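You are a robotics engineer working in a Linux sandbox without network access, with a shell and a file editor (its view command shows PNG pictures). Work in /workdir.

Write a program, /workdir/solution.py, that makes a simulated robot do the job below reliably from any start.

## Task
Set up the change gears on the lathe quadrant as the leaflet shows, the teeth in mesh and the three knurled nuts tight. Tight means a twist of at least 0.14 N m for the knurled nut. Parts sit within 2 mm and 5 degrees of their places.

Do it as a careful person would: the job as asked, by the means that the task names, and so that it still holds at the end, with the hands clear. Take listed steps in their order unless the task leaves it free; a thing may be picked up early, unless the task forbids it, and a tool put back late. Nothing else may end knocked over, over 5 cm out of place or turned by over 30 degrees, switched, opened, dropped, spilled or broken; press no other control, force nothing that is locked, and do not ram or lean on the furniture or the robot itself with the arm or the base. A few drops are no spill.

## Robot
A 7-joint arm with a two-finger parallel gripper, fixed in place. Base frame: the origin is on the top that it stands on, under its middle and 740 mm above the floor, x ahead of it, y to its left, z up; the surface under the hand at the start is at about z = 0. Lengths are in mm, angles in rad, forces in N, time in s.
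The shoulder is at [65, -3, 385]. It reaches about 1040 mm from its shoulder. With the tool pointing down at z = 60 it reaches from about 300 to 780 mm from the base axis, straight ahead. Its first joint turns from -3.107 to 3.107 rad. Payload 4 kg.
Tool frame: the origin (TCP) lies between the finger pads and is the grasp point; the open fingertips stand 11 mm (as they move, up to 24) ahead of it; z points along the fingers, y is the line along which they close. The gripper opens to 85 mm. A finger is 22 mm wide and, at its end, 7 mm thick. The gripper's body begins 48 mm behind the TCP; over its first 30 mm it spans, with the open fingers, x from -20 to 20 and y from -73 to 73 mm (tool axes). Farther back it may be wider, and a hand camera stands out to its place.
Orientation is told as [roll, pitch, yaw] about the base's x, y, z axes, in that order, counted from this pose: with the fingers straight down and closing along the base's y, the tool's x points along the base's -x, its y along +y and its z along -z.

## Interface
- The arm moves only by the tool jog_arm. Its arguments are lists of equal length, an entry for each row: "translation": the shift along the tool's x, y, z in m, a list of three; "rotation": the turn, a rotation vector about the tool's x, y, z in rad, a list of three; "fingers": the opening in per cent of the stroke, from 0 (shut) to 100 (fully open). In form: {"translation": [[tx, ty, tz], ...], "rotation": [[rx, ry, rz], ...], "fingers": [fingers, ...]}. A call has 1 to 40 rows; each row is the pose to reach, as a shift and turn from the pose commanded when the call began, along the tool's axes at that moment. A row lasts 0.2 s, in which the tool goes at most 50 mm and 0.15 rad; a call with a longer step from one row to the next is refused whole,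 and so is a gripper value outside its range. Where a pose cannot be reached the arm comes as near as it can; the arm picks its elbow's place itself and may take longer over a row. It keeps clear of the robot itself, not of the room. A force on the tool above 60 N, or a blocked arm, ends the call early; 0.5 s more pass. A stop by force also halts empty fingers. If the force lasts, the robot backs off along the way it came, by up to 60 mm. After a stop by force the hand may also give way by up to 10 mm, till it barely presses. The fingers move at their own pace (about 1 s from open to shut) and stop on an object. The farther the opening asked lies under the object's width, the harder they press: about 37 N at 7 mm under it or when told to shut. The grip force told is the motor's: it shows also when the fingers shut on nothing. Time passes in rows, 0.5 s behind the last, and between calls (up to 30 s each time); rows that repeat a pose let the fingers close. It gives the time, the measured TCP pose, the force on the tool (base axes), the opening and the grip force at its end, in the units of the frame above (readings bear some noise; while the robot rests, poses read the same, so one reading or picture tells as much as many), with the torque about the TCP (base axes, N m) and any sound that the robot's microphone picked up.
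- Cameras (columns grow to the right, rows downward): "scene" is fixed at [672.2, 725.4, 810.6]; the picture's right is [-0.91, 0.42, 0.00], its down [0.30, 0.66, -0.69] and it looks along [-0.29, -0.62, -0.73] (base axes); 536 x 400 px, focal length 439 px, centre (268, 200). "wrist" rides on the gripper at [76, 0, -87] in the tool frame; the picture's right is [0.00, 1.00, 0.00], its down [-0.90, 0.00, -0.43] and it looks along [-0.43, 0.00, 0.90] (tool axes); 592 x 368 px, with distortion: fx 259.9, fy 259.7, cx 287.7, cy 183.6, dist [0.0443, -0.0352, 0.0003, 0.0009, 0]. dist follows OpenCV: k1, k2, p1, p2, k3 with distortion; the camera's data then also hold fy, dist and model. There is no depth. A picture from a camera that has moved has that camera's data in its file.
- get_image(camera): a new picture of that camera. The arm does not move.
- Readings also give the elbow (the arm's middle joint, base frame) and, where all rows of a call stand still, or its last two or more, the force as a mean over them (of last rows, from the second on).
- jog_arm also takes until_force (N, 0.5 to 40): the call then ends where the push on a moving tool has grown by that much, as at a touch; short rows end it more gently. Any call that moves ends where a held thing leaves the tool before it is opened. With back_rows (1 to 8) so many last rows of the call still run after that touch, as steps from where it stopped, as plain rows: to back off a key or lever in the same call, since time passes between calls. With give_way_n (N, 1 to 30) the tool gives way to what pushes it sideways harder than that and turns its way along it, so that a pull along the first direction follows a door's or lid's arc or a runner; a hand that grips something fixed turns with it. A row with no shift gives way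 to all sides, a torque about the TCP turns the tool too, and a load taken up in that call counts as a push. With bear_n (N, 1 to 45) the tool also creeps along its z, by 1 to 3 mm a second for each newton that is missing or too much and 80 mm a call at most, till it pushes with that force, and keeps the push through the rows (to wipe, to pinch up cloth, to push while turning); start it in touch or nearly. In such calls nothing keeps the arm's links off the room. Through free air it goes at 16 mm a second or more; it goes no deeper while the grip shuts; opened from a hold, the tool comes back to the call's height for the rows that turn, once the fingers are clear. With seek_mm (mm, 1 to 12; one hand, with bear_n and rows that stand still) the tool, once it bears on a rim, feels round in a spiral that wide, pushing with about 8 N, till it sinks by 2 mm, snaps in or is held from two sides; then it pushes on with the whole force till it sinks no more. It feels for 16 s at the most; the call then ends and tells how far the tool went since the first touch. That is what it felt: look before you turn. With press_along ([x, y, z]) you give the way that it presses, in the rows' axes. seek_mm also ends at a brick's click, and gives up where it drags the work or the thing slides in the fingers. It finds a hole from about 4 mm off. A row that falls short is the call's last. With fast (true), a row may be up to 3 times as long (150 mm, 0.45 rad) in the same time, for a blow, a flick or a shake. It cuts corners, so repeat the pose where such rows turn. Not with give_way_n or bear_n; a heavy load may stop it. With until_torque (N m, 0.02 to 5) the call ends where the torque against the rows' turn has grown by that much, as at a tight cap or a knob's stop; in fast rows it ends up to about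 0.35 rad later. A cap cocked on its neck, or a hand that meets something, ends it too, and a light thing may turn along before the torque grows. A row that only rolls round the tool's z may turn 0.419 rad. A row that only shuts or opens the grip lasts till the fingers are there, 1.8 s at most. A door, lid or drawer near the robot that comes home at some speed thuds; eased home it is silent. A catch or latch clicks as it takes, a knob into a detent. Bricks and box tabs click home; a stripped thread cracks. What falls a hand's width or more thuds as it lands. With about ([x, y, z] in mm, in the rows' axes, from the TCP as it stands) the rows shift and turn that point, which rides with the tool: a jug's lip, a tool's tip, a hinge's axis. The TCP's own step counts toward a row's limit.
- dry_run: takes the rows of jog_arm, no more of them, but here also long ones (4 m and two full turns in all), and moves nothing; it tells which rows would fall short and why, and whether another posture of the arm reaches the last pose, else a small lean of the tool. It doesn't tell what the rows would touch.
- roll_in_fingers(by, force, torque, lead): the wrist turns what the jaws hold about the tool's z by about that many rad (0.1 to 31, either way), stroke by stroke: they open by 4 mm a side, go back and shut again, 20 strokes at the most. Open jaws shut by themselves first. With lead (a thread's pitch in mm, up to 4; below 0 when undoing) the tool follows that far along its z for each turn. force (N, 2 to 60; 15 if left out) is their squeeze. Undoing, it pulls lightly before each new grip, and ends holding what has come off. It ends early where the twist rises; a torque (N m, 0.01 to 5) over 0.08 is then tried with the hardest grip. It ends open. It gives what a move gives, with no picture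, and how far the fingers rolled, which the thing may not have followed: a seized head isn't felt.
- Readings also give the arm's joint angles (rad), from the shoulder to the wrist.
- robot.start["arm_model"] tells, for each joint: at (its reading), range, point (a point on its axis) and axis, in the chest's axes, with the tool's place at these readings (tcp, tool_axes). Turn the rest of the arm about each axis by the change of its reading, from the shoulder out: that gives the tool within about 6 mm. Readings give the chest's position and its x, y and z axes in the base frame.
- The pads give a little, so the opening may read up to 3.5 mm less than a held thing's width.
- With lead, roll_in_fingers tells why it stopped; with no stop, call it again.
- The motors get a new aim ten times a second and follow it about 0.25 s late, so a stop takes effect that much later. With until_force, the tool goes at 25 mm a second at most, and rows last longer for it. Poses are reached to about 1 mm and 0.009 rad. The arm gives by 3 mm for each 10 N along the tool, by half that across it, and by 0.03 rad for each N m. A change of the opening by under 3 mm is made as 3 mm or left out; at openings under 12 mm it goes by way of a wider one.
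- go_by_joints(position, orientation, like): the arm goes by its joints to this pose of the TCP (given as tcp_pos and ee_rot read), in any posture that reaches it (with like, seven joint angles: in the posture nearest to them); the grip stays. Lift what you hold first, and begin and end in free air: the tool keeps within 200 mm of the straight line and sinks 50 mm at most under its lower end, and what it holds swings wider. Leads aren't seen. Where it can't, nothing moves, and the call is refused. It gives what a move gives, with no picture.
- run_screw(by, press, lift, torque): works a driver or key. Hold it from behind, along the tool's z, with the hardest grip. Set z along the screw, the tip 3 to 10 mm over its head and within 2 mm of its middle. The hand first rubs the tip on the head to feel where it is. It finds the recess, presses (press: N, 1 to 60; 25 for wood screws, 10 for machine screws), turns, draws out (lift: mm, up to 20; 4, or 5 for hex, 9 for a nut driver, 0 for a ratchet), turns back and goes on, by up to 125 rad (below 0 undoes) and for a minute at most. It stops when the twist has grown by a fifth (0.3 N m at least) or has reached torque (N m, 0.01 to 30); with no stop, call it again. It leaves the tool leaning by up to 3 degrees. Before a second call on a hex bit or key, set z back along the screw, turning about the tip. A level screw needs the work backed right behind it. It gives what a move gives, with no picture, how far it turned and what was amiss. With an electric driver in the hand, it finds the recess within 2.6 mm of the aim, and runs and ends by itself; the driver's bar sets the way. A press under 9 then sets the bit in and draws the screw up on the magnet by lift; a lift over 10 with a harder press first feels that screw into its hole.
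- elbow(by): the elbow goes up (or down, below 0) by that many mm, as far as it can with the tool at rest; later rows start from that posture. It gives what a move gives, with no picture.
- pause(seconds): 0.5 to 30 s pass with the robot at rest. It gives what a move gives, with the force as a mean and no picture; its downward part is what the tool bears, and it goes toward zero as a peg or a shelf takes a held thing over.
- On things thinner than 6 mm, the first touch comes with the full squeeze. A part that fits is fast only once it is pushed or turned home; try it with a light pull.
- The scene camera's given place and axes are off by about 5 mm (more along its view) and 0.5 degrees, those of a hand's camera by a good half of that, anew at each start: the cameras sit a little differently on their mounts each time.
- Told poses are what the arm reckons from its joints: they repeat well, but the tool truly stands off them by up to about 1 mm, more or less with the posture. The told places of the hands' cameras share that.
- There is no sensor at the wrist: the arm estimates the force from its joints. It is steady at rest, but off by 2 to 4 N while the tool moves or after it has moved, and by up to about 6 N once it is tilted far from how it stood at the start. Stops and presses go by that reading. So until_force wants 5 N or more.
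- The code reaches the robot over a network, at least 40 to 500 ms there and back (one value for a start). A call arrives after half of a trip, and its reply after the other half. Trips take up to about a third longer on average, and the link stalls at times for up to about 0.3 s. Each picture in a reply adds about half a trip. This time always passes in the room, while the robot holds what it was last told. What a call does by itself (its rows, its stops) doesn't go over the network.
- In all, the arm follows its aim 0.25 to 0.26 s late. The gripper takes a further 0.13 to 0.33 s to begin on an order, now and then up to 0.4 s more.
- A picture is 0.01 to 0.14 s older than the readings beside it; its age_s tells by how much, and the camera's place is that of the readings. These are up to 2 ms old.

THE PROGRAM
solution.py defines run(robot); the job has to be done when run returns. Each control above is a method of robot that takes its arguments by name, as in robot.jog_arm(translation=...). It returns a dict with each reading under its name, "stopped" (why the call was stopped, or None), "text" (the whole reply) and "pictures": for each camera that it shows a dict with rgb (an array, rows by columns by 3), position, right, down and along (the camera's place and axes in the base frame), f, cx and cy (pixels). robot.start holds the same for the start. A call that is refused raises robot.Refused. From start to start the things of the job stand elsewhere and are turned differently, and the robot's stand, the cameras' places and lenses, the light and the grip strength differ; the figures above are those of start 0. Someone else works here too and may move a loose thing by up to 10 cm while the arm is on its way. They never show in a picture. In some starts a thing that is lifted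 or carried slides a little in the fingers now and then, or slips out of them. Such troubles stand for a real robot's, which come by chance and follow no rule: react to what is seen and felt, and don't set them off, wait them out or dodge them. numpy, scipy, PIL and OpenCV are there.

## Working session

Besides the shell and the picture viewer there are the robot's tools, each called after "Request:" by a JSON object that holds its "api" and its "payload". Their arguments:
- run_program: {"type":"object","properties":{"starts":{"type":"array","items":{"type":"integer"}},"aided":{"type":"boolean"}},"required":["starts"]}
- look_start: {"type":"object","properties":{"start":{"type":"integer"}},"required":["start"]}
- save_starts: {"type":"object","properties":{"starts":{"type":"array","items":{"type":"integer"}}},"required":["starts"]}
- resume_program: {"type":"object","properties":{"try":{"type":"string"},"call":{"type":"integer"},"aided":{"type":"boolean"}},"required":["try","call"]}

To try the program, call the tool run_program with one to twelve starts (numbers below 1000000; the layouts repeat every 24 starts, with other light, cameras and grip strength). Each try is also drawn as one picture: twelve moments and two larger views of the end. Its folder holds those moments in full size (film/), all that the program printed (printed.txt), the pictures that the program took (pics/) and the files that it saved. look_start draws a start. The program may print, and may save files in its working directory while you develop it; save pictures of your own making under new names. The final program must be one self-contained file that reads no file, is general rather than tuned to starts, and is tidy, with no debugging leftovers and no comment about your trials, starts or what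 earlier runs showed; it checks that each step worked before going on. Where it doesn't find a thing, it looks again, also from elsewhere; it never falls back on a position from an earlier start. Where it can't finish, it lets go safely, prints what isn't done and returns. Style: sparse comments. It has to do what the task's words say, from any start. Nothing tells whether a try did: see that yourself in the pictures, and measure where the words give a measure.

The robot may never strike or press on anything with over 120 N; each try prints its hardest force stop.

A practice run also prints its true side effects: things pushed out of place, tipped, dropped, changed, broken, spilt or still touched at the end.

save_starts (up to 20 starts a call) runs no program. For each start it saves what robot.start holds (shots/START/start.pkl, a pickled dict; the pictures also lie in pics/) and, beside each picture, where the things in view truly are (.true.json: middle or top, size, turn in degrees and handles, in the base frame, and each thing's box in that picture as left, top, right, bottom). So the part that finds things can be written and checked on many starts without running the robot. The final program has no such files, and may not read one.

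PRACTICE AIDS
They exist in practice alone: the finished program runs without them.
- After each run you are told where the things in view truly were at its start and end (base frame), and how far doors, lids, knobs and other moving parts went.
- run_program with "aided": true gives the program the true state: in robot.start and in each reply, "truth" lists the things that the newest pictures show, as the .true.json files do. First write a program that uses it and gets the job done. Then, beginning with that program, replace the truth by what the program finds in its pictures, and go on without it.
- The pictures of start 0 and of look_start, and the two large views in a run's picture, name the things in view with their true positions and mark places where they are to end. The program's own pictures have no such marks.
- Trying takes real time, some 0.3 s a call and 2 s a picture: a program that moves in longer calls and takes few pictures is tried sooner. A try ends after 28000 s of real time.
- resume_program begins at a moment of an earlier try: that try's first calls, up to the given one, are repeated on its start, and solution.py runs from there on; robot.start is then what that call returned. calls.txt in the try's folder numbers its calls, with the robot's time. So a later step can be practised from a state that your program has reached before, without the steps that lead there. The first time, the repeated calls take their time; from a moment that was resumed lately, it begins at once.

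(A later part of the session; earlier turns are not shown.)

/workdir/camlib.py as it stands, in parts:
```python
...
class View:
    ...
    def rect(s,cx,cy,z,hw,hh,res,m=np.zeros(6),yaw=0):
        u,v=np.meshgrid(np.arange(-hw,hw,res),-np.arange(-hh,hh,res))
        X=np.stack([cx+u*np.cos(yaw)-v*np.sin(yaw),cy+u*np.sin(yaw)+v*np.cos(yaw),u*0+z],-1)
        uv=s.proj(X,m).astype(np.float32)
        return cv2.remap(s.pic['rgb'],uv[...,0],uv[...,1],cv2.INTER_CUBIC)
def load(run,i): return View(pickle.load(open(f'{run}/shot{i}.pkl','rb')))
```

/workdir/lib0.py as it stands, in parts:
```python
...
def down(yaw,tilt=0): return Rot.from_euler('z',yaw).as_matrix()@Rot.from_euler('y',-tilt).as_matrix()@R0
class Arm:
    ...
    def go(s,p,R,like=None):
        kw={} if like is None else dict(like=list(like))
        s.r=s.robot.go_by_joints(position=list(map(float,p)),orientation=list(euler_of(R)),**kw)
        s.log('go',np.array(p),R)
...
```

View /workdir/v/a.png

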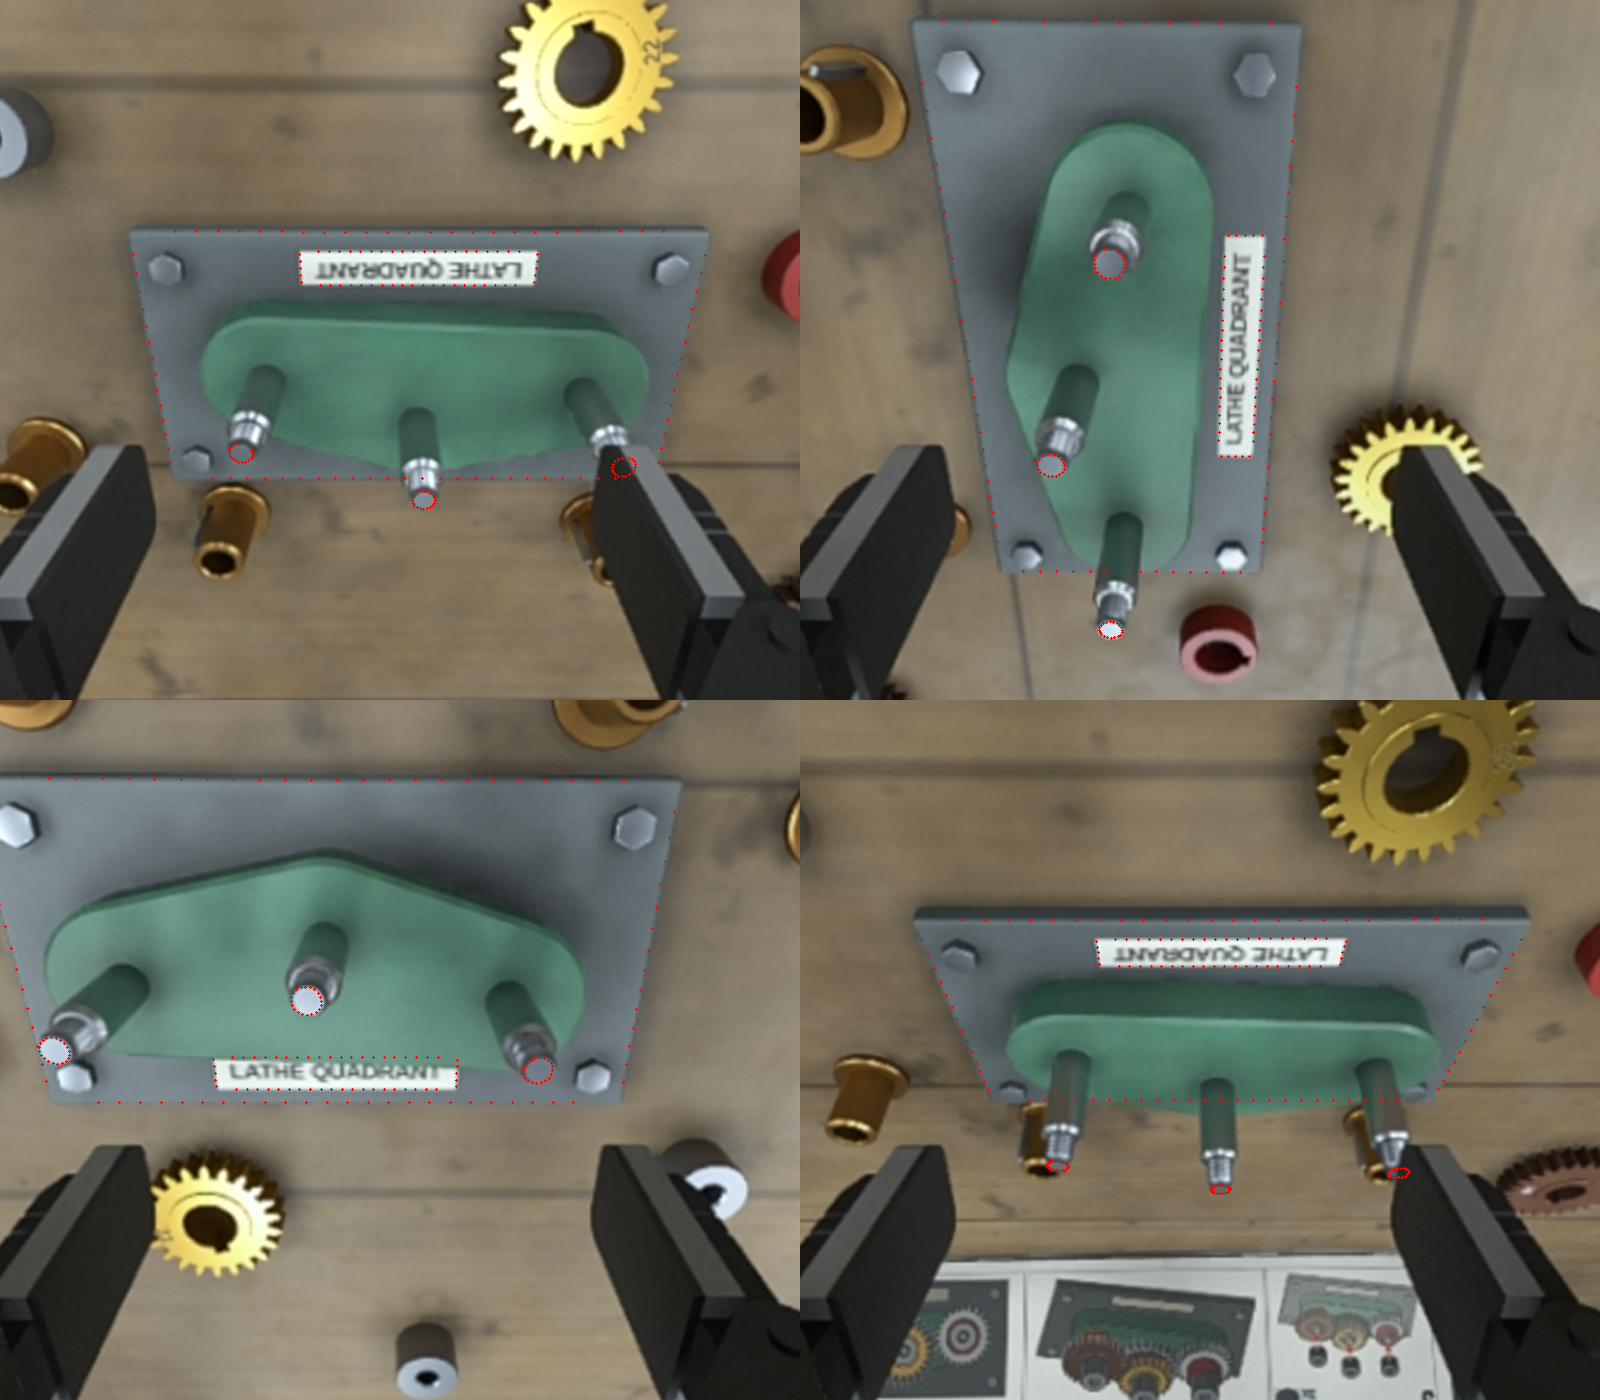

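```bash
cd /workdir; python3 - <<'E'
from camlib import *
m=np.load('geo4.npy')[:6]
L=[('runs/005_start4',12,374,0,12,-83),('runs/005_start4',13,441,147,12,-74),('runs/005_start4',16,309,362,12,84),('runs/005_start4',17,259,193,12,-31),('runs/005_start4',14,358,207,12,-99),('runs/005_start4',15,516,76,16,77),('runs/006_start4',17,620,277,28,72),('runs/006_start4',16,620,277,4,72)]
ims=[]
for k,(run,i,x,y,z,a) in enumerate(L):
    v=load(run,i); hw=32 if k<4 else 16; res=hw/240
    im=v.rect(x,y,z,hw,hw,res,m,np.radians(a))[:480,:480,::-1].copy()
    im=(255*(im/255.)**.7).astype(np.uint8)
    for t in range(-30,31,5 if k<4 else 2):
        u=int(240+t/res); 
        for w in range(-30,31,5 if k<4 else 2): cv2.circle(im,(u,int(240+w/res)),1 if (t or w) else 3,(0,255,0),-1)
    ims.append(im)
cv2.imwrite('v/a.png',np.vstack([np.hstack(ims[:4]),np.hstack(ims[4:])]))
E
```

```text
(no output)
```

View /workdir/v/a.png

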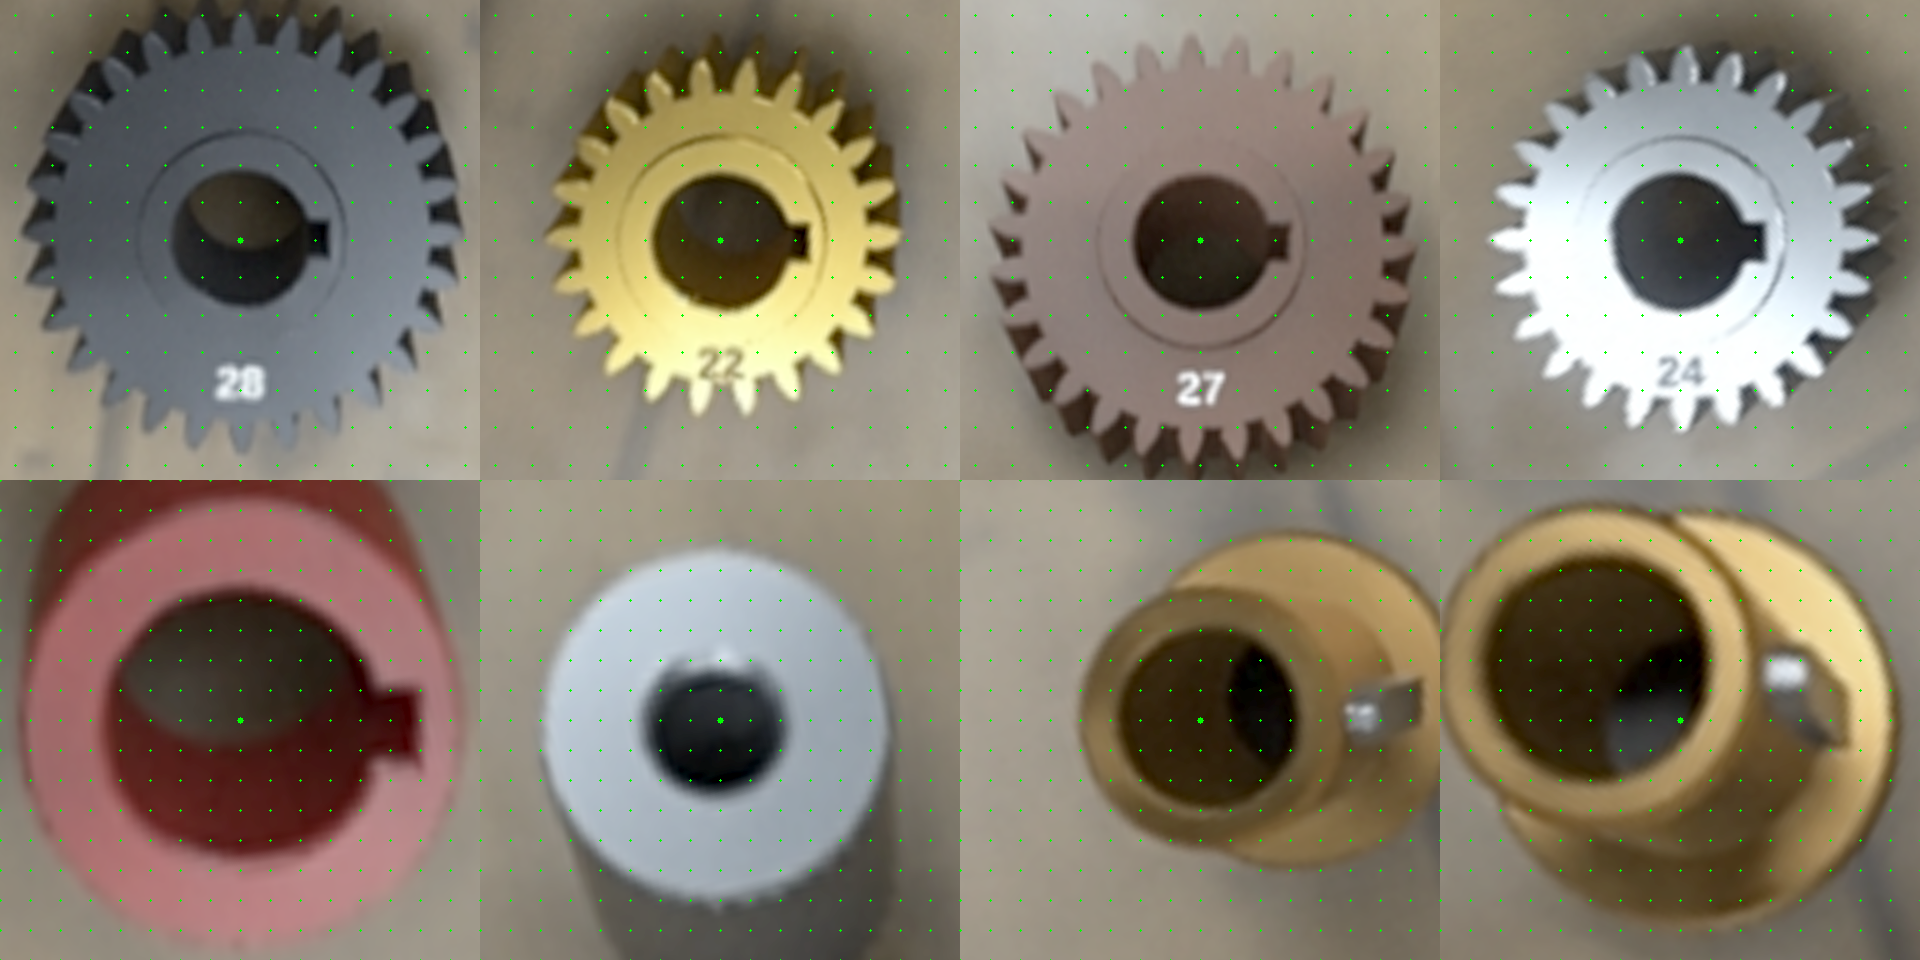

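```bash
cd /workdir; cat lib0.py > solution.py; cat >> solution.py <<'E'
def run(robot):
    np.set_printoptions(suppress=True,precision=2,linewidth=200)
    a=Arm(robot)
    R=down(np.pi)
    a.go([485,250,110],R,like=[0.53,0.6,0,1.7,0,0.85,-0.53])
    p0=a.p; Rr=a.R
    def step(d,w=(0,0,0),n=1,hold=2):
        d=Rr.T@np.array(d,float)/1000; w=Rr.T@np.array(w,float)
        fr=[(i+1)/n for i in range(n)]+[1]*hold
        a.r=robot.jog_arm(translation=[list(d*f) for f in fr],rotation=[list(w*f) for f in fr],fingers=[100]*len(fr))
    c=np.zeros(3)
    for d in [(0,0,0)]*2+[(.3,0,0)]*6+[(-.3,0,0)]*6+[(0,.3,0)]*6+[(0,-.3,0)]*6+[(0,0,-1)]*5+[(0,0,10),(0,0,-10)]*3:
        step(d); c+=d
        print(c,a.p-p0-c,Rot.from_matrix(a.R@R.T).as_rotvec()*1000,a.r['force'],a.r['joint angles'])
    for k in range(3):
        a.r=robot.pause(seconds=2); print('pause',a.p-p0-c,a.r['force'])
E
```

```text
(no output)
```

Request:
{"api": "run_program", "payload": {"starts": [4]}}

```text
start 4: the program ran to its end; ended at 64 s after 41 calls; force stops 0; side effects: none; picture: runs/007_start4/film.png
truly, at the start (base frame, mm): keyed bush middle [412.0, 311.0, 14.0], turned -8.0 degrees; keyed bush middle [620.0, 277.0, 14.0], turned 72.0 degrees; keyed bush middle [555.0, 308.0, 14.0], turned -27.0 degrees; bright steel gear middle [259.0, 193.0, 6.0], turned -31.0 degrees; black iron gear middle [374.0, 0.0, 6.0], turned -83.0 degrees; yellow brass gear middle [441.0, 147.0, 6.0], turned -74.0 degrees; brown fiber gear middle [309.0, 362.0, 6.0], turned 84.0 degrees; red spacing collar middle [358.0, 207.0, 6.0], turned -99.0 degrees; red spacing collar middle [691.0, 231.0, 6.0], turned 117.0 degrees; knurled nut middle [813.0, 344.0, 8.0], turned 34.0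 degrees; knurled nut middle [516.0, 76.0, 8.0], turned 77.0 degrees; knurled nut middle [605.0, 164.0, 8.0], turned 171.0 degrees; change gear leaflet middle [544.0, 567.0, 133.0], turned 2.0 degrees
truly, at the end (base frame, mm): keyed bush middle [412.0, 311.0, 14.0], turned -8.0 degrees; keyed bush middle [620.0, 277.0, 14.0], turned 72.0 degrees; keyed bush middle [555.0, 308.0, 14.0], turned -27.0 degrees; bright steel gear middle [259.0, 193.0, 6.0], turned -31.0 degrees; black iron gear middle [374.0, 0.0, 6.0], turned -83.0 degrees; yellow brass gear middle [441.0, 147.0, 6.0], turned -74.0 degrees; brown fiber gear middle [309.0, 362.0, 6.0], turned 84.0 degrees; red spacing collar middle [358.0, 207.0, 6.0], turned -99.0 degrees; red spacing collar middle [691.0, 231.0, 6.0], turned 117.0 degrees; knurled nut middle [813.0, 344.0, 8.0], turned 34.0 degrees; knurled nut middle [516.0, 76.0, 8.0], turned 77.0 degrees; knurled nut middle [605.0, 164.0, 8.0], turned 171.0 degrees; change gear leaflet middle [544.0, 567.0, 133.0], turned 2.0 degrees; pump dowel middle [78.0, 275.0, 29.0], turned -90.0 degrees; brass thumb nut middle [80.0, 360.0, 11.0], turned -90.0 degrees
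59] [0.1, 0.6, 1.0] [0.546, 0.817, 0.028, 1.689, -0.035, 0.637, -0.497]
[-0.   1.5  0. ] [ 0.1 -0.7  0.1] [-0.    2.    1.59] [0.0, 0.7, 1.2] [0.546, 0.817, 0.028, 1.689, -0.035, 0.637, -0.497]
[-0.   1.8  0. ] [ 0.5 -0.2  0. ] [-0.    2.    1.59] [0.2, -0.8, -0.2] [0.548, 0.819, 0.028, 1.686, -0.035, 0.639, -0.499]
[-0.   1.5  0. ] [0.5 0.2 0.1] [-0.    2.    1.59] [0.2, -0.9, -0.2] [0.548, 0.819, 0.028, 1.686, -0.035, 0.639, -0.499]
[-0.   1.2  0. ] [ 0.1 -0.3  0.1] [-0.    2.    1.59] [-0.2, -1.2, -0.9] [0.546, 0.817, 0.028, 1.689, -0.035, 0.637, -0.497]
[-0.   0.9  0. ] [0.1 0.  0. ] [-0.    2.    1.59] [-0.3, -1.4, -0.9] [0.546, 0.817, 0.028, 1.689, -0.035, 0.637, -0.497]
[-0.   0.6  0. ] [0.1 0.3 0. ] [-0.    2.    1.59] [-0.1, -1.2, -0.8] [0.546, 0.817, 0.028, 1.689, -0.035, 0.637, -0.497]
[-0.   0.3  0. ] [0.1 0.6 0. ] [-0.    2.    1.59] [-0.2, -1.3, -0.8] [0.546, 0.817, 0.028, 1.689, -0.035, 0.637, -0.497]
[-0. -0.  0.] [-0.4 -0.1  0. ] [-0.    2.    1.59] [-0.2, 0.5, -0.2] [0.546, 0.817, 0.026, 1.691, -0.035, 0.635, -0.497]
[-0. -0. -1.] [-0.2 -0.1 -0.1] [-0.    2.    1.59] [0.1, 0.0, 0.3] [0.546, 0.819, 0.026, 1.693, -0.035, 0.632, -0.497]
[-0. -0. -2.] [-0.2 -0.1 -0.3] [-0.    2.    1.59] [-1.1, -0.9, -0.3] [0.546, 0.82, 0.026, 1.693, -0.035, 0.63, -0.497]
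[-0. -0. -3.] [-0.2  0.  -0.2] [-0.    2.    1.59] [-0.2, -0.4, 0.3] [0.546, 0.822, 0.026, 1.693, -0.035, 0.628, -0.497]
[-0. -0. -4.] [-0.6 -0.1 -0.4] [-0.    2.    1.59] [-0.5, -0.1, 0.7] [0.546, 0.824, 0.026, 1.693, -0.037, 0.625, -0.497]
[-0. -0. -5.] [-0.2  0.  -0.3] [-0.    2.    1.59] [-0.6, 0.4, 1.1] [0.546, 0.826, 0.026, 1.693, -0.037, 0.623, -0.496]
[-0. -0.  5.] [ 0.2 -0.9 -0.3] [-0.    2.    1.59] [-0.3, 0.8, 0.3] [0.545, 0.808, 0.028, 1.689, -0.035, 0.646, -0.496]
[-0. -0. -5.] [-0.3 -0.1  0. ] [-0.    2.    1.59] [-0.4, 1.4, 0.4] [0.546, 0.826, 0.026, 1.693, -0.037, 0.623, -0.496]
[-0. -0.  5.] [-0.1 -0.3  0.6] [-0.    2.    1.59] [-1.1, -0.3, -0.9] [0.546, 0.806, 0.028, 1.691, -0.035, 0.646, -0.497]
[-0. -0. -5.] [-0.2 -0.2 -0.1] [-0.    2.    1.59] [-1.2, 0.4, 1.4] [0.545, 0.826, 0.026, 1.693, -0.037, 0.623, -0.496]
[-0. -0.  5.] [ 0.2 -0.2 -0.1] [-0.    2.    1.59] [-1.9, -0.7, -1.2] [0.546, 0.808, 0.028, 1.689, -0.035, 0.646, -0.496]
[-0. -0. -5.] [ 0.3 -0.1  0.1] [-0.    2.    1.59] [-0.7, -0.5, 0.8] [0.545, 0.827, 0.028, 1.691, -0.037, 0.625, -0.496]
pause [ 0.3 -0.1  0.2] [-0.5, -0.4, 0.9]
pause [ 0.3 -0.1  0.2] [-0.5, -0.5, 0.8]
pause [ 0.3 -0.1  0.2] [-0.6, -0.4, 0.7]
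```

```bash
cd /workdir; cat runs/007_start4/printed.txt | cut -c1-170
```

```text
go [485 250 110] [-0.2  0.1  0. ] [-0.  0.  0.] None [-0.1, -0.3, 0.8] [0.546, 0.817, 0.028, 1.689, -0.035, 0.635, -0.497] 9.0 []
[0. 0. 0.] [0.2 0.1 0.2] [-0.    2.    1.59] [-0.1, -0.3, 0.9] [0.546, 0.817, 0.026, 1.689, -0.035, 0.637, -0.497]
[0. 0. 0.] [0.2 0.1 0.2] [-0.    2.    1.59] [-0.2, -0.3, 0.7] [0.546, 0.817, 0.026, 1.689, -0.035, 0.637, -0.497]
[0.3 0.  0. ] [-0.1  0.1  0.2] [-0.    2.    1.59] [-0.2, -0.4, 0.8] [0.546, 0.817, 0.026, 1.689, -0.035, 0.637, -0.497]
[0.6 0.  0. ] [-0.4  0.1  0.2] [-0.    2.    1.59] [-0.2, -0.4, 0.8] [0.546, 0.817, 0.026, 1.689, -0.035, 0.637, -0.497]
[0.9 0.  0. ] [ 0.3 -0.3 -0.1] [-0.    2.    1.59] [-1.9, 0.3, 0.5] [0.545, 0.819, 0.026, 1.688, -0.035, 0.637, -0.496]
[1.2 0.  0. ] [-0.  -0.2  0. ] [-0.    2.    1.59] [-1.9, 0.3, 0.5] [0.545, 0.819, 0.026, 1.688, -0.035, 0.637, -0.496]
[1.5 0.  0. ] [-0.3 -0.2  0. ] [-0.    2.    1.59] [-1.7, 0.3, 0.6] [0.545, 0.819, 0.026, 1.688, -0.035, 0.637, -0.496]
[1.8 0.  0. ] [0.  0.  0.2] [-0.    2.    1.59] [-0.3, 0.9, 0.7] [0.545, 0.819, 0.026, 1.684, -0.035, 0.641, -0.496]
[1.5 0.  0. ] [0.4 0.1 0.3] [-0.    2.    1.59] [-0.3, 1.0, 0.6] [0.545, 0.819, 0.026, 1.684, -0.035, 0.641, -0.496]
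[1.2 0.  0. ] [0.7 0.1 0.3] [-0.    2.    1.59] [-0.2, 0.8, 0.7] [0.545, 0.819, 0.026, 1.684, -0.035, 0.641, -0.496]
[0.9 0.  0. ] [0.2 0.5 0.1] [-0.    2.    1.59] [0.1, 0.6, 0.3] [0.546, 0.819, 0.028, 1.686, -0.035, 0.639, -0.497]
[0.6 0.  0. ] [ 0.1 -0.5  0.2] [-0.    2.    1.59] [-0.1, 1.2, 0.7] [0.545, 0.817, 0.026, 1.689, -0.035, 0.637, -0.496]
[0.3 0.  0. ] [ 0.3 -0.6  0.1] [-0.    2.    1.59] [-0.1, 1.0, 0.7] [0.545, 0.817, 0.026, 1.689, -0.035, 0.637, -0.496]
[-0.  0.  0.] [ 0.6 -0.6  0.1] [-0.    2.    1.59] [-0.1, 1.2, 0.6] [0.545, 0.817, 0.026, 1.689, -0.035, 0.637, -0.496]
[-0.   0.3  0. ] [-0.2 -0.2  0.2] [-0.    2.    1.59] [0.3, 1.6, 0.9] [0.546, 0.817, 0.026, 1.691, -0.035, 0.635, -0.497]
[-0.   0.6  0. ] [0.1 0.2 0. ] [-0.    2.    1.59] [0.0, 0.6, 1.1] [0.546, 0.817, 0.028, 1.688, -0.035, 0.637, -0.497]
[-0.   0.9  0. ] [0.1 0.  0.1] [-0.    2.    1.59] [0.0, 0.8, 1.1] [0.546, 0.817, 0.028, 1.689, -0.035, 0.637, -0.497]
[-0.   1.2  0. ] [ 0.1 -0.4  0.1] [-0.    2.    1.59] [0.1, 0.6, 1.0] [0.546, 0.817, 0.028, 1.689, -0.035, 0.637, -0.497]
[-0.   1.5  0. ] [ 0.1 -0.7  0.1] [-0.    2.    1.59] [0.0, 0.7, 1.2] [0.546, 0.817, 0.028, 1.689, -0.035, 0.637, -0.497]
[-0.   1.8  0. ] [ 0.5 -0.2  0. ] [-0.    2.    1.59] [0.2, -0.8, -0.2] [0.548, 0.819, 0.028, 1.686, -0.035, 0.639, -0.499]
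[-0.   1.5  0. ] [0.5 0.2 0.1] [-0.    2.    1.59] [0.2, -0.9, -0.2] [0.548, 0.819, 0.028, 1.686, -0.035, 0.639, -0.499]
[-0.   1.2  0. ] [ 0.1 -0.3  0.1] [-0.    2.    1.59] [-0.2, -1.2, -0.9] [0.546, 0.817, 0.028, 1.689, -0.035, 0.637, -0.497]
[-0.   0.9  0. ] [0.1 0.  0. ] [-0.    2.    1.59] [-0.3, -1.4, -0.9] [0.546, 0.817, 0.028, 1.689, -0.035, 0.637, -0.497]
[-0.   0.6  0. ] [0.1 0.3 0. ] [-0.    2.    1.59] [-0.1, -1.2, -0.8] [0.546, 0.817, 0.028, 1.689, -0.035, 0.637, -0.497]
[-0.   0.3  0. ] [0.1 0.6 0. ] [-0.    2.    1.59] [-0.2, -1.3, -0.8] [0.546, 0.817, 0.028, 1.689, -0.035, 0.637, -0.497]
[-0. -0.  0.] [-0.4 -0.1  0. ] [-0.    2.    1.59] [-0.2, 0.5, -0.2] [0.546, 0.817, 0.026, 1.691, -0.035, 0.635, -0.497]
[-0. -0. -1.] [-0.2 -0.1 -0.1] [-0.    2.    1.59] [0.1, 0.0, 0.3] [0.546, 0.819, 0.026, 1.693, -0.035, 0.632, -0.497]
[-0. -0. -2.] [-0.2 -0.1 -0.3] [-0.    2.    1.59] [-1.1, -0.9, -0.3] [0.546, 0.82, 0.026, 1.693, -0.035, 0.63, -0.497]
[-0. -0. -3.] [-0.2  0.  -0.2] [-0.    2.    1.59] [-0.2, -0.4, 0.3] [0.546, 0.822, 0.026, 1.693, -0.035, 0.628, -0.497]
[-0. -0. -4.] [-0.6 -0.1 -0.4] [-0.    2.    1.59] [-0.5, -0.1, 0.7] [0.546, 0.824, 0.026, 1.693, -0.037, 0.625, -0.497]
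[-0. -0. -5.] [-0.2  0.  -0.3] [-0.    2.    1.59] [-0.6, 0.4, 1.1] [0.546, 0.826, 0.026, 1.693, -0.037, 0.623, -0.496]
[-0. -0.  5.] [ 0.2 -0.9 -0.3] [-0.    2.    1.59] [-0.3, 0.8, 0.3] [0.545, 0.808, 0.028, 1.689, -0.035, 0.646, -0.496]
[-0. -0. -5.] [-0.3 -0.1  0. ] [-0.    2.    1.59] [-0.4, 1.4, 0.4] [0.546, 0.826, 0.026, 1.693, -0.037, 0.623, -0.496]
[-0. -0.  5.] [-0.1 -0.3  0.6] [-0.    2.    1.59] [-1.1, -0.3, -0.9] [0.546, 0.806, 0.028, 1.691, -0.035, 0.646, -0.497]
[-0. -0. -5.] [-0.2 -0.2 -0.1] [-0.    2.    1.59] [-1.2, 0.4, 1.4] [0.545, 0.826, 0.026, 1.693, -0.037, 0.623, -0.496]
[-0. -0.  5.] [ 0.2 -0.2 -0.1] [-0.    2.    1.59] [-1.9, -0.7, -1.2] [0.546, 0.808, 0.028, 1.689, -0.035, 0.646, -0.496]
[-0. -0. -5.] [ 0.3 -0.1  0.1] [-0.    2.    1.59] [-0.7, -0.5, 0.8] [0.545, 0.827, 0.028, 1.691, -0.037, 0.625, -0.496]
pause [ 0.3 -0.1  0.2] [-0.5, -0.4, 0.9]
pause [ 0.3 -0.1  0.2] [-0.5, -0.5, 0.8]
pause [ 0.3 -0.1  0.2] [-0.6, -0.4, 0.7]
```

```bash
cd /workdir; cat > lib1.py <<'E'
import numpy as np, cv2, time, pickle
from scipy.spatial.transform import Rotation as Rot
np.set_printoptions(suppress=True,precision=2,linewidth=200)
R0=np.diag([-1.,1,-1])
def rot_of(r): return Rot.from_euler('xyz',r['ee_rot']).as_matrix()@R0
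def euler_of(R): return Rot.from_matrix(R@R0).as_euler('xyz')
def down(yaw,tilt=0): return Rot.from_euler('z',yaw).as_matrix()@Rot.from_euler('y',-tilt).as_matrix()@R0
def wrap(a): return (a+np.pi)%(2*np.pi)-np.pi
def tip(g): return 11+np.sqrt(57.15**2-(g/2-5.8)**2)-43.8
class Arm:
    def __init__(s,robot):
        s.robot=robot; s.r=robot.start; s.f=s.r['finger_gap']/.85 if s.r['finger_force']<5 else 0; s.f=min(s.f,100); s.n=0; s.cp=s.p; s.cR=s.R
    @property
    def p(s): return np.array(s.r['tcp_pos'])
    @property
    def R(s): return rot_of(s.r)
    def log(s,tag,p,R):
        ex=[l for l in s.r['text'].split('\n') if l.split(':')[0] not in ('t','tcp_pos','ee_rot','force','wrist_torque','finger_gap','finger_force','joint angles','elbow','chest position','chest axes')]
        print(tag,np.round(p,1),(s.p-p).round(1),(Rot.from_matrix(s.R@R.T).as_rotvec()*1000).round(0),s.r['force'],s.r['wrist_torque'],s.r['finger_gap'],s.r['finger_force'],s.r['t'],ex)
    def move(s,p,R=None,step=40,hold=1,tag='move',**kw):
        p=np.array(p,float); R=s.cR if R is None else R
        d=s.cR.T@(p-s.cp); w=Rot.from_matrix(s.cR.T@R).as_rotvec()
        n=int(max(1,np.ceil(np.linalg.norm(d)/step),np.ceil(np.linalg.norm(w)/0.13)))
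        fr=[(i+1)/n for i in range(n)]+[1]*hold
        s.r=s.robot.jog_arm(translation=[list(d*f/1000) for f in fr],rotation=[list(w*f) for f in fr],fingers=[s.f]*len(fr),**kw)
        s.cp=p; s.cR=R
        if s.r['stopped'] or 'reach' in s.r['text'] or 'bear_n' in kw: s.cp=s.p; s.cR=s.R
        if tag: s.log(tag,p,R)
        return s.r
    def grip(s,gap,tag='grip'):
        s.f=gap/.85; s.move(s.cp,hold=2,tag=tag)
    def go(s,p,yaw):
        az=np.arctan2(p[1],p[0]-60); R=down(yaw)
        s.r=s.robot.go_by_joints(position=list(map(float,p)),orientation=list(euler_of(R)),like=[az,.8,0,1.7,0,.65,float(np.clip(wrap(yaw-az-np.pi),-3,3))])
        s.cp=np.array(p,float); s.cR=R
    def shot(s,cam='wrist'):
        r=s.robot.get_image(camera=cam); r['state']=s.r
        pickle.dump(r,open(f'shot{s.n}.pkl','wb')); s.n+=1
        return r
E
cat lib1.py > solution.py; cat >> solution.py <<'E'
A=np.array([433.6,238.7]);B=np.array([484.7,249.7]);C=np.array([531.7,234.5])
def pick(a,xy,yaw,w,low):
    a.go([*xy,140],yaw); a.grip(min(85,w+16),None)
    a.move([*xy,tip(w)+low],step=20,tag=None); a.grip(max(0,w-8)); a.move([*xy,140],step=20,tag=None)
def put(a,xy,yaw,w,low,z0,z1,turn=0):
    a.go([*xy,140],yaw); h=tip(w)+low
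    a.move([*xy,z0+3+h],step=20,tag='above'); a.shot()
    if turn:
        a.move([*xy,40+h],step=2,until_force=8,tag='ins0')
        a.move(a.cp,down(yaw+turn),tag='turn')
    a.move([*xy,z1-3+h],step=2,until_force=8,tag='ins'); print('  bottom at',a.p[2]-h)
    if a.p[2]-h>z1+2:
        a.shot()
        a.move(a.cp,hold=3,bear_n=10,seek_mm=2,tag='seek'); print('  bottom at',a.p[2]-h)
def leave(a,w):
    a.grip(w+9,'open'); a.move([*a.cp[:2],140],step=20,tag=None); a.shot()
def run(robot):
    a=Arm(robot); rad=np.radians
    for xy,k,s in (((412,311),-8,B),((620,277),72,A),((555,308),-27,C)):
        print('bush'); pick(a,xy,rad(k)+np.pi,18,12); put(a,s,np.pi,18,12,64,22); leave(a,18)
    def mesh(ai,Ni,pi_,Nj,pj,near):
        ph=np.arctan2(*(pj-pi_)[::-1]); return near+wrap(np.pi-Ni*(ai-ph)-Nj*(near-ph-np.pi))/Nj
    print('black'); pick(a,(374,0),rad(-83)+np.pi,60,1.5); put(a,B,np.pi,60,1.5,64,26); leave(a,60)
    t=mesh(0,28,B,24,A,0); print('steel',t); pick(a,(259,193),rad(-31)+np.pi,52,1.5); put(a,A,np.pi,52,1.5,64,26,t); leave(a,52)
    u=mesh(0,22,B,27,C,0); print('collar',u); pick(a,(358,207),rad(-99)+np.pi,29,1.5); put(a,C,np.pi,29,1.5,64,26,u); leave(a,29)
    print('brass'); pick(a,(441,147),rad(-74)+np.pi,48,1.5); put(a,B,np.pi,48,1.5,64,38); leave(a,48)
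    print('brown'); pick(a,(309,362),rad(84)+np.pi,58,1.5); put(a,C,np.pi+u,58,1.5,64,38); leave(a,58)
    print('collar'); pick(a,(691,231),rad(117)+np.pi,29,1.5); put(a,A,np.pi+t,29,1.5,64,38); leave(a,29)
    for xy,s in (((516,76),B),((605,164),A)):
        print('nut'); pick(a,xy,np.pi,24,3); put(a,s,np.pi,24,3,64,61)
        for k in range(5):
            a.r=robot.roll_in_fingers(by=25,force=15,torque=0.22,lead=1.25); a.log('roll',a.cp,a.cR); a.shot()
        a.cp=a.p;a.cR=a.R; leave(a,24)
E
```

```text
(no output)
```

Request:
{"api": "run_program", "payload": {"starts": [4]}}

```text
start 4: the program ran to its end; ended at 855 s after 176 calls; force stops 0; side effects: none; picture: runs/008_start4/film.png
truly, at the start (base frame, mm): keyed bush middle [412.0, 311.0, 14.0], turned -8.0 degrees; keyed bush middle [620.0, 277.0, 14.0], turned 72.0 degrees; keyed bush middle [555.0, 308.0, 14.0], turned -27.0 degrees; bright steel gear middle [259.0, 193.0, 6.0], turned -31.0 degrees; black iron gear middle [374.0, 0.0, 6.0], turned -83.0 degrees; yellow brass gear middle [441.0, 147.0, 6.0], turned -74.0 degrees; brown fiber gear middle [309.0, 362.0, 6.0], turned 84.0 degrees; red spacing collar middle [358.0, 207.0, 6.0], turned -99.0 degrees; red spacing collar middle [691.0, 231.0, 6.0], turned 117.0 degrees; knurled nut middle [813.0, 344.0, 8.0], turned 34.0 degrees; knurled nut middle [516.0, 76.0, 8.0], turned 77.0 degrees; knurled nut middle [605.0, 164.0, 8.0], turned 171.0 degrees; change gear leaflet middle [544.0, 567.0, 133.0], turned 2.0 degrees
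truly, at the end (base frame, mm): keyed bush middle [532.0, 235.0, 40.0], turned -3.0 degrees; bright steel gear middle [434.0, 239.0, 36.0], turned 3.0 degrees; black iron gear middle [485.0, 250.0, 36.0], turned 0.0 degrees; yellow brass gear middle [485.0, 250.0, 48.0], turned 0.0 degrees; brown fiber gear middle [532.0, 235.0, 48.0], turned -5.0 degrees; red spacing collar middle [434.0, 239.0, 48.0], turned 5.0 degrees; knurled nut middle [813.0, 344.0, 8.0], turned 34.0 degrees; knurled nut middle [485.0, 250.0, 63.0], turned 80.0 degrees; knurled nut middle [434.0, 239.0, 63.0], turned 180.0 degrees; change gear leaflet middle [544.0, 567.0, 133.0], turned 2.0 degrees; pump dowel middle [78.0, 275.0, 29.0], turned -90.0 degrees; hex drive shaft middle [30.0, 275.0, 53.0], turned 0.0 degrees; vane holder middle [30.0, 235.0, 7.0], turned 0.0 degrees
.396, -6.283]"]
nut
grip [605. 164.  27.] [ 0.  0. -0.] [ 2. -2. -1.] [-0.6, -0.6, 0.3] [0.0, -0.03, 0.19] 23.6 37.6 641.0 ['mean force: [-0.47, -0.61, 0.16]', "joints allow a turn about the tool's z of: [3.491, -4.014]"]
above [433.6 238.7  94. ] [-0.1 -0.1  0.4] [2. 4. 2.] [-0.4, 0.7, 0.5] [-0.31, 0.11, 0.04] 23.6 38.4 646.9 ["joints allow a turn about the tool's z of: [3.491, -4.712]"]
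ins [433.6 238.7  85. ] [-0.2  0.   9. ] [2. 4. 2.] [-2.2, 0.9, 0.5] [-0.18, -0.13, -0.04] 23.6 37.5 648.6 ["joints allow a turn about the tool's z of: [3.491, -4.712]", "stopped in row 4: the force on the tool changed by as much as was asked; the commanded pose now lies on the row's line, as far along as the tool got"]
  bottom at 66.98730335567585
seek [433.4 238.7  94. ] [ 0.   0.3 -5.6] [  1. -16.   0.] [-0.9, 0.6, 1.9] [0.04, 0.06, 0.17] 22.8 36.4 651.9 ['mean force: [-2.71, 0.29, 7.01]', "joints allow a turn about the tool's z of: [3.491, -4.712]", 'the tool went since the first touch: [-0.1, 0.1, -5.1]', 'stopped in row 4: it sank and bears again, or is held from two sides; the commanded pose is now the measured one']
  bottom at 61.387303355675854
roll [433.4 239.   88.4] [-0.1  0.3 -3. ] [ -45.   20. 3136.] [-1.6, 0.1, 0.0] [-0.1, -0.24, 0.04] 34.8 0.0 714.7 ['mean force: [-1.55, 0.12, -0.13]', 'fingers rolled: 15.708', 'strokes: 6']
roll [433.4 239.   88.4] [ 0.1  0.4 -5.5] [ -23.   20. 3135.] [-0.2, 0.1, 0.7] [0.02, -0.01, 0.13] 34.8 0.1 787.3 ['mean force: [-0.16, -0.04, 0.66]', 'fingers rolled: 15.708', 'strokes: 6']
roll [433.4 239.   88.4] [ 0.1  0.  -7.4] [   -4.    -8. -2064.] [-0.8, 0.3, 0.8] [0.15, 0.0, 0.13] 34.4 0.0 828.0 ['mean force: [-0.86, 0.35, 0.81]', 'fingers rolled: 5.62', 'strokes: 4', 'stopped: the twist at the wrist rose to the torque asked for']
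roll [433.4 239.   88.4] [ 0.2  0.2 -7.4] [   -5.    -3. -2080.] [0.7, 0.6, 0.5] [-0.17, -0.03, -0.12] 35.6 0.1 839.7 ['mean force: [0.9, 0.66, 0.5]', 'fingers rolled: 0.0', 'strokes: 2', 'stopped: the twist at the wrist rose to the torque asked for']
roll [433.4 239.   88.4] [ 0.3  0.2 -7.4] [   -6.    -2. -2089.] [0.2, 0.3, -0.1] [0.07, -0.01, 0.15] 35.6 0.0 851.7 ['mean force: [0.23, 0.5, -0.02]', 'fingers rolled: 0.0', 'strokes: 2', 'stopped: the twist at the wrist rose to the torque asked for']
open [433.7 239.2  81. ] [-0.1  0.   0. ] [0. 0. 0.] [0.4, 0.4, -0.2] [0.06, 0.01, 0.15] 32.8 0.0 853.2 ['mean force: [0.26, 0.41, -0.09]', "joints allow a turn about the tool's z of: [1.396, -6.283]"]
```

```bash
cd /workdir; sed -e "s/\"joints allow[^\"]*\",\? \?//; s/'mean force: [^']*',\? \?//; s/the force on the tool changed by as much as was asked; the commanded pose now lies on the row's line, as far along as the tool got/FORCE/" runs/008_start4/printed.txt | grep -v '^open' | cut -c1-230 | head -75
```

```text
bush
grip [412.  311.   36.3] [0.  0.3 0.1] [ 2. -2.  0.] [-1.6, 0.4, 1.4] [-0.02, -0.28, 0.05] 18.0 27.3 16.0 []
above [484.7 249.7 103.3] [-0.3  0.   0. ] [-2. -4.  1.] [-0.5, -1.0, -0.1] [0.17, 0.02, 0.16] 18.0 27.3 21.2 []
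ins [484.7 249.7  55.3] [0.2 0.3 7.1] [-2. -4.  1.] [-0.4, -0.3, 1.7] [-0.18, -0.11, 0.13] 18.0 27.2 26.9 ["stopped in row 24: FORCE"]
  bottom at 26.139659131757718
seek [484.9 250.   62.4] [ 0.4 -0.1 -1.4] [  4.   2. -16.] [-4.0, 1.9, 8.0] [-0.1, -0.12, 0.22] 18.0 27.2 44.4 ['the tool went since the first touch: [0.2, -0.1, -1.3]']
  bottom at 24.73965913175772
bush
grip [620.  277.   36.3] [ 0.  -0.2 -0.2] [ 4.  1. -3.] [-1.1, 1.6, 1.0] [-0.33, -0.17, 0.16] 18.0 26.5 59.0 []
above [433.6 238.7 103.3] [ 0.3 -0.3 -0.6] [-4.  0. -0.] [-0.2, 0.0, 0.0] [-0.04, -0.22, 0.23] 18.0 26.8 67.7 []
ins [433.6 238.7  55.3] [-0.3  0.4  6.9] [-4.  0. -0.] [-1.7, 0.4, 1.0] [-0.3, -0.19, 0.17] 18.0 27.4 73.3 ["stopped in row 23: FORCE"]
  bottom at 25.939659131757722
seek [433.3 239.1  62.2] [ 0.  -0.1 -1.5] [ 8. -2.  2.] [-4.0, 2.1, 8.4] [-0.16, -0.11, 0.07] 18.0 27.1 90.6 ['the tool went since the first touch: [0.2, 0.1, -1.4]']
  bottom at 24.439659131757722
bush
grip [555.  308.   36.3] [0.  0.1 0.1] [2. 4. 4.] [-1.4, 0.2, -0.4] [0.02, 0.05, 0.07] 18.0 27.1 102.5 []
above [531.7 234.5 103.3] [-0.2  0.3 -0.3] [ 2. -0. -2.] [-1.8, 0.2, -0.1] [-0.19, -0.25, 0.21] 18.0 27.5 107.7 []
ins [531.7 234.5  55.3] [0.4 0.1 7.2] [ 0.  0. -2.] [-1.4, -0.3, 0.2] [0.01, -0.49, 0.03] 18.0 26.9 113.3 ["stopped in row 23: FORCE"]
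  bottom at 26.23965913175772
seek [532.1 234.6  62.5] [ 0.2 -0.2 -1.1] [  3.  -0. -16.] [-2.9, 0.5, 6.7] [0.02, 0.0, 0.19] 18.0 27.4 130.8 ['the tool went since the first touch: [0.2, -0.1, -1.2]']
  bottom at 25.139659131757718
black
grip [374.    0.   20.5] [-0.5 -0.1  0. ] [ 2.  0. -2.] [-0.4, 1.7, 2.5] [-0.25, -0.04, 0.31] 60.0 38.3 145.4 []
above [484.7 249.7  87.5] [-0.1  0.1 -0.1] [ 1. -0. -6.] [-1.6, -0.1, -1.9] [-0.06, -0.35, -0.02] 60.0 38.0 152.7 []
ins [484.7 249.7  43.5] [-0.6  0.1  7.1] [ 0.  2. -6.] [-0.6, 0.7, -0.8] [-0.21, -0.14, 0.04] 60.0 38.4 157.9 ["stopped in row 22: FORCE"]
  bottom at 30.12662363723996
seek [484.1 249.8  50.6] [ 1.2  0.3 -0.5] [ 3. -6. -8.] [-2.8, 2.3, 5.4] [-0.21, -0.16, 0.03] 60.0 38.5 175.5 ['the tool went since the first touch: [0.6, -0.1, -0.5]']
  bottom at 29.62662363723996
steel 0.06669635187892349
grip [259.  193.   22.2] [-0.1 -0.5  0.1] [-3.  2.  3.] [-1.0, -0.3, 0.2] [-0.06, -0.19, 0.2] 52.0 38.0 189.4 []
above [433.6 238.7  89.2] [-0.2 -0.1 -0.3] [ 4. -2. -6.] [-0.8, 0.8, -1.7] [-0.19, -0.08, 0.16] 52.0 38.0 197.0 []
ins0 [433.6 238.7  62.2] [-0.1 -0.1 -0.1] [ 2. -2. -6.] [-0.4, 0.6, -0.1] [-0.08, 0.08, 0.19] 52.0 38.5 200.9 []
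turn [433.6 238.7  62.2] [-0.2 -0.2 -0.2] [ 2. -2. -0.] [-0.1, -0.8, -1.0] [0.05, -0.03, 0.08] 52.0 37.6 202.0 []
ins [433.6 238.7  45.2] [0.  0.2 7.1] [ 2. -2. -0.] [-0.6, 0.5, 2.1] [-0.11, -0.05, 0.26] 52.0 38.1 204.3 ["stopped in row 8: FORCE"]
  bottom at 30.138962785969056
seek [433.6 238.9  52.3] [ 0.2 -0.6 -0.5] [  3.  -7. -18.] [-1.1, 2.8, 4.5] [-0.06, -0.19, 0.24] 52.0 38.7 221.9 ['the tool went since the first touch: [0.4, -0.6, -0.4]']
  bottom at 29.638962785969056
collar -0.10223102862844947
grip [358.  207.   25.2] [-0.4 -0.4 -0.3] [ 1. -4.  3.] [-1.2, -0.6, 0.1] [-0.01, -0.19, 0.23] 29.2 38.0 237.8 []
above [531.7 234.5  92.2] [-0.2 -0.3 -0.1] [-1.  1. -6.] [-2.1, -0.6, 1.1] [0.01, -0.3, 0.27] 29.2 37.8 247.5 []
ins0 [531.7 234.5  65.2] [ 0.1  0.1 -0.4] [-1.  1. -6.] [-1.1, 0.8, 0.9] [-0.28, -0.34, 0.29] 29.2 38.1 251.4 []
turn [531.7 234.5  65.2] [ 0.2  0.  -0.3] [-2.  2.  3.] [-0.1, 0.2, 0.1] [-0.02, 0.11, 0.18] 29.2 38.9 252.4 []
ins [531.7 234.5  48.2] [0.2 0.4 6.7] [0. 2. 5.] [0.1, 1.1, 1.8] [-0.35, 0.22, 0.24] 29.2 38.3 255.0 ["stopped in row 9: FORCE"]
  bottom at 29.716086360805342
seek [531.9 234.9  54.9] [ 0.8  0.1 -0.5] [  2.  -6. -25.] [-2.1, 1.2, 7.1] [-0.08, -0.12, 0.04] 29.2 38.0 272.6 ['the tool went since the first touch: [0.7, 0.1, -0.6]']
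  bottom at 29.216086360805342
brass
grip [441.  147.   22.9] [-0.2  0.  -0.3] [ 0.  0. -0.] [-0.3, -0.1, 1.0] [-0.02, -0.07, 0.32] 47.6 37.2 287.5 []
above [484.7 249.7  89.9] [0.5 0.3 0. ] [ 0.  3. -4.] [-1.1, -1.6, -1.1] [0.22, -0.17, 0.23] 47.6 38.4 295.1 []
ins [484.7 249.7  57.9] [0.2 0.  6.7] [ 0.  3. -4.] [0.2, 0.1, 0.9] [0.04, -0.23, 0.22] 47.6 37.8 299.2 ["stopped in row 16: FORCE"]
  bottom at 41.725444164257325
seek [484.9 249.7  64.6] [ 0.5  0.  -0.2] [  2.  -8. -14.] [-1.5, 2.6, 4.5] [0.08, -0.12, 0.09] 47.6 38.2 316.7 ['the tool went since the first touch: [0.5, 0.0, -0.3]']
  bottom at 41.52544416425734
brown
grip [309.  362.   20.9] [ 0.2 -0.4  0.3] [-2. -2. -1.] [-0.6, -0.2, 0.6] [-0.11, -0.11, 0.25] 58.0 38.0 329.9 []
above [531.7 234.5  87.9] [-0.5 -0.5 -0.2] [-2.  0.  1.] [0.7, 0.2, -0.1] [-0.03, 0.22, 0.17] 58.0 38.1 336.7 []
ins [531.7 234.5  55.9] [0.  0.2 7.1] [-2.  0.  1.] [-1.2, -0.1, 1.2] [-0.06, 0.05, 0.08] 58.0 37.6 340.8 ["stopped in row 16: FORCE"]
  bottom at 42.07086541019466
seek [531.7 234.7  63. ] [-0.2 -0.1 -1.6] [ 5. -8.  6.] [1.5, 2.5, 6.1] [-0.12, 0.06, 0.23] 58.0 38.3 358.3 ['the tool went since the first touch: [-0.3, -0.3, -1.4]']
  bottom at 40.47086541019466
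collar
grip [691.  231.   25.2] [ 0.3  0.  -0.1] [-4. -2. -1.] [-0.7, -0.4, 0.0] [0.0, 0.04, 0.11] 29.2 37.8 375.8 []
above [433.6 238.7  92.2] [-0.2  0.3 -0.4] [-3. -0.  3.] [-0.3, -0.1, -0.4] [0.01, 0.09, 0.16] 29.2 37.9 387.1 []
ins [433.6 238.7  60.2] [ 0.5  0.1 17.7] [-3. -0.  3.] [0.0, 0.9, -0.7] [-0.03, -0.06, 0.29] 29.2 37.8 390.1 ["stopped in row 10: FORCE"]
  bottom at 52.71608636080535
seek [434.1 238.8  77.9] [ 0.4  0.2 -0.8] [  6.   2. -17.] [-2.4, 3.3, 8.1] [-0.09, 0.2, 0.01] 29.2 37.5 407.6 ['the tool went since the first touch: [0.3, -0.2, -0.8]']
  bottom at 51.91608636080534
nut
grip [516.  76.  27.] [ 0.  -0.1  0.1] [2. 0. 2.] [-0.6, -0.5, 1.3] [0.07, -0.16, 0.28] 23.2 37.5 418.9 []
above [484.7 249.7  94. ] [-0.3  0.2 -0.2] [2. 0. 2.] [-1.3, 0.5, -1.0] [0.2, -0.32, 0.2] 23.2 38.2 424.3 []
ins [484.7 249.7  85. ] [0.2 0.4 4.1] [2. 0. 2.] [-0.7, -0.2, 2.3] [0.07, -0.09, 0.16] 23.2 36.9 426.4 ["stopped in row 6: FORCE"]
  bottom at 62.08730335567584
roll [484.9 250.1  89.1] [-0.2  0.  -2.6] [   15.   -14. -2970.] [-0.5, 1.5, 1.2] [-0.22, -0.16, 0.19] 34.8 0.2 488.5 ['fingers rolled: 15.533', 'strokes: 6']
roll [484.9 250.1  89.1] [-0.1  0.  -5.5] [   -7.   -11. -2983.] [-0.7, -0.7, 0.0] [0.09, -0.19, 0.14] 34.8 0.0 561.6 ['fingers rolled: 15.708', 'strokes: 6']
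roll [484.9 250.1  89.1] [-0.1 -0.5 -6.8] [  -13.     1. -1949.] [-0.3, 1.5, 0.0] [-0.23, -0.01, 0.08] 34.4 0.0 601.8 ['fingers rolled: 5.62', 'strokes: 4', 'stopped: the twist at the wrist rose to the torque asked for']
```

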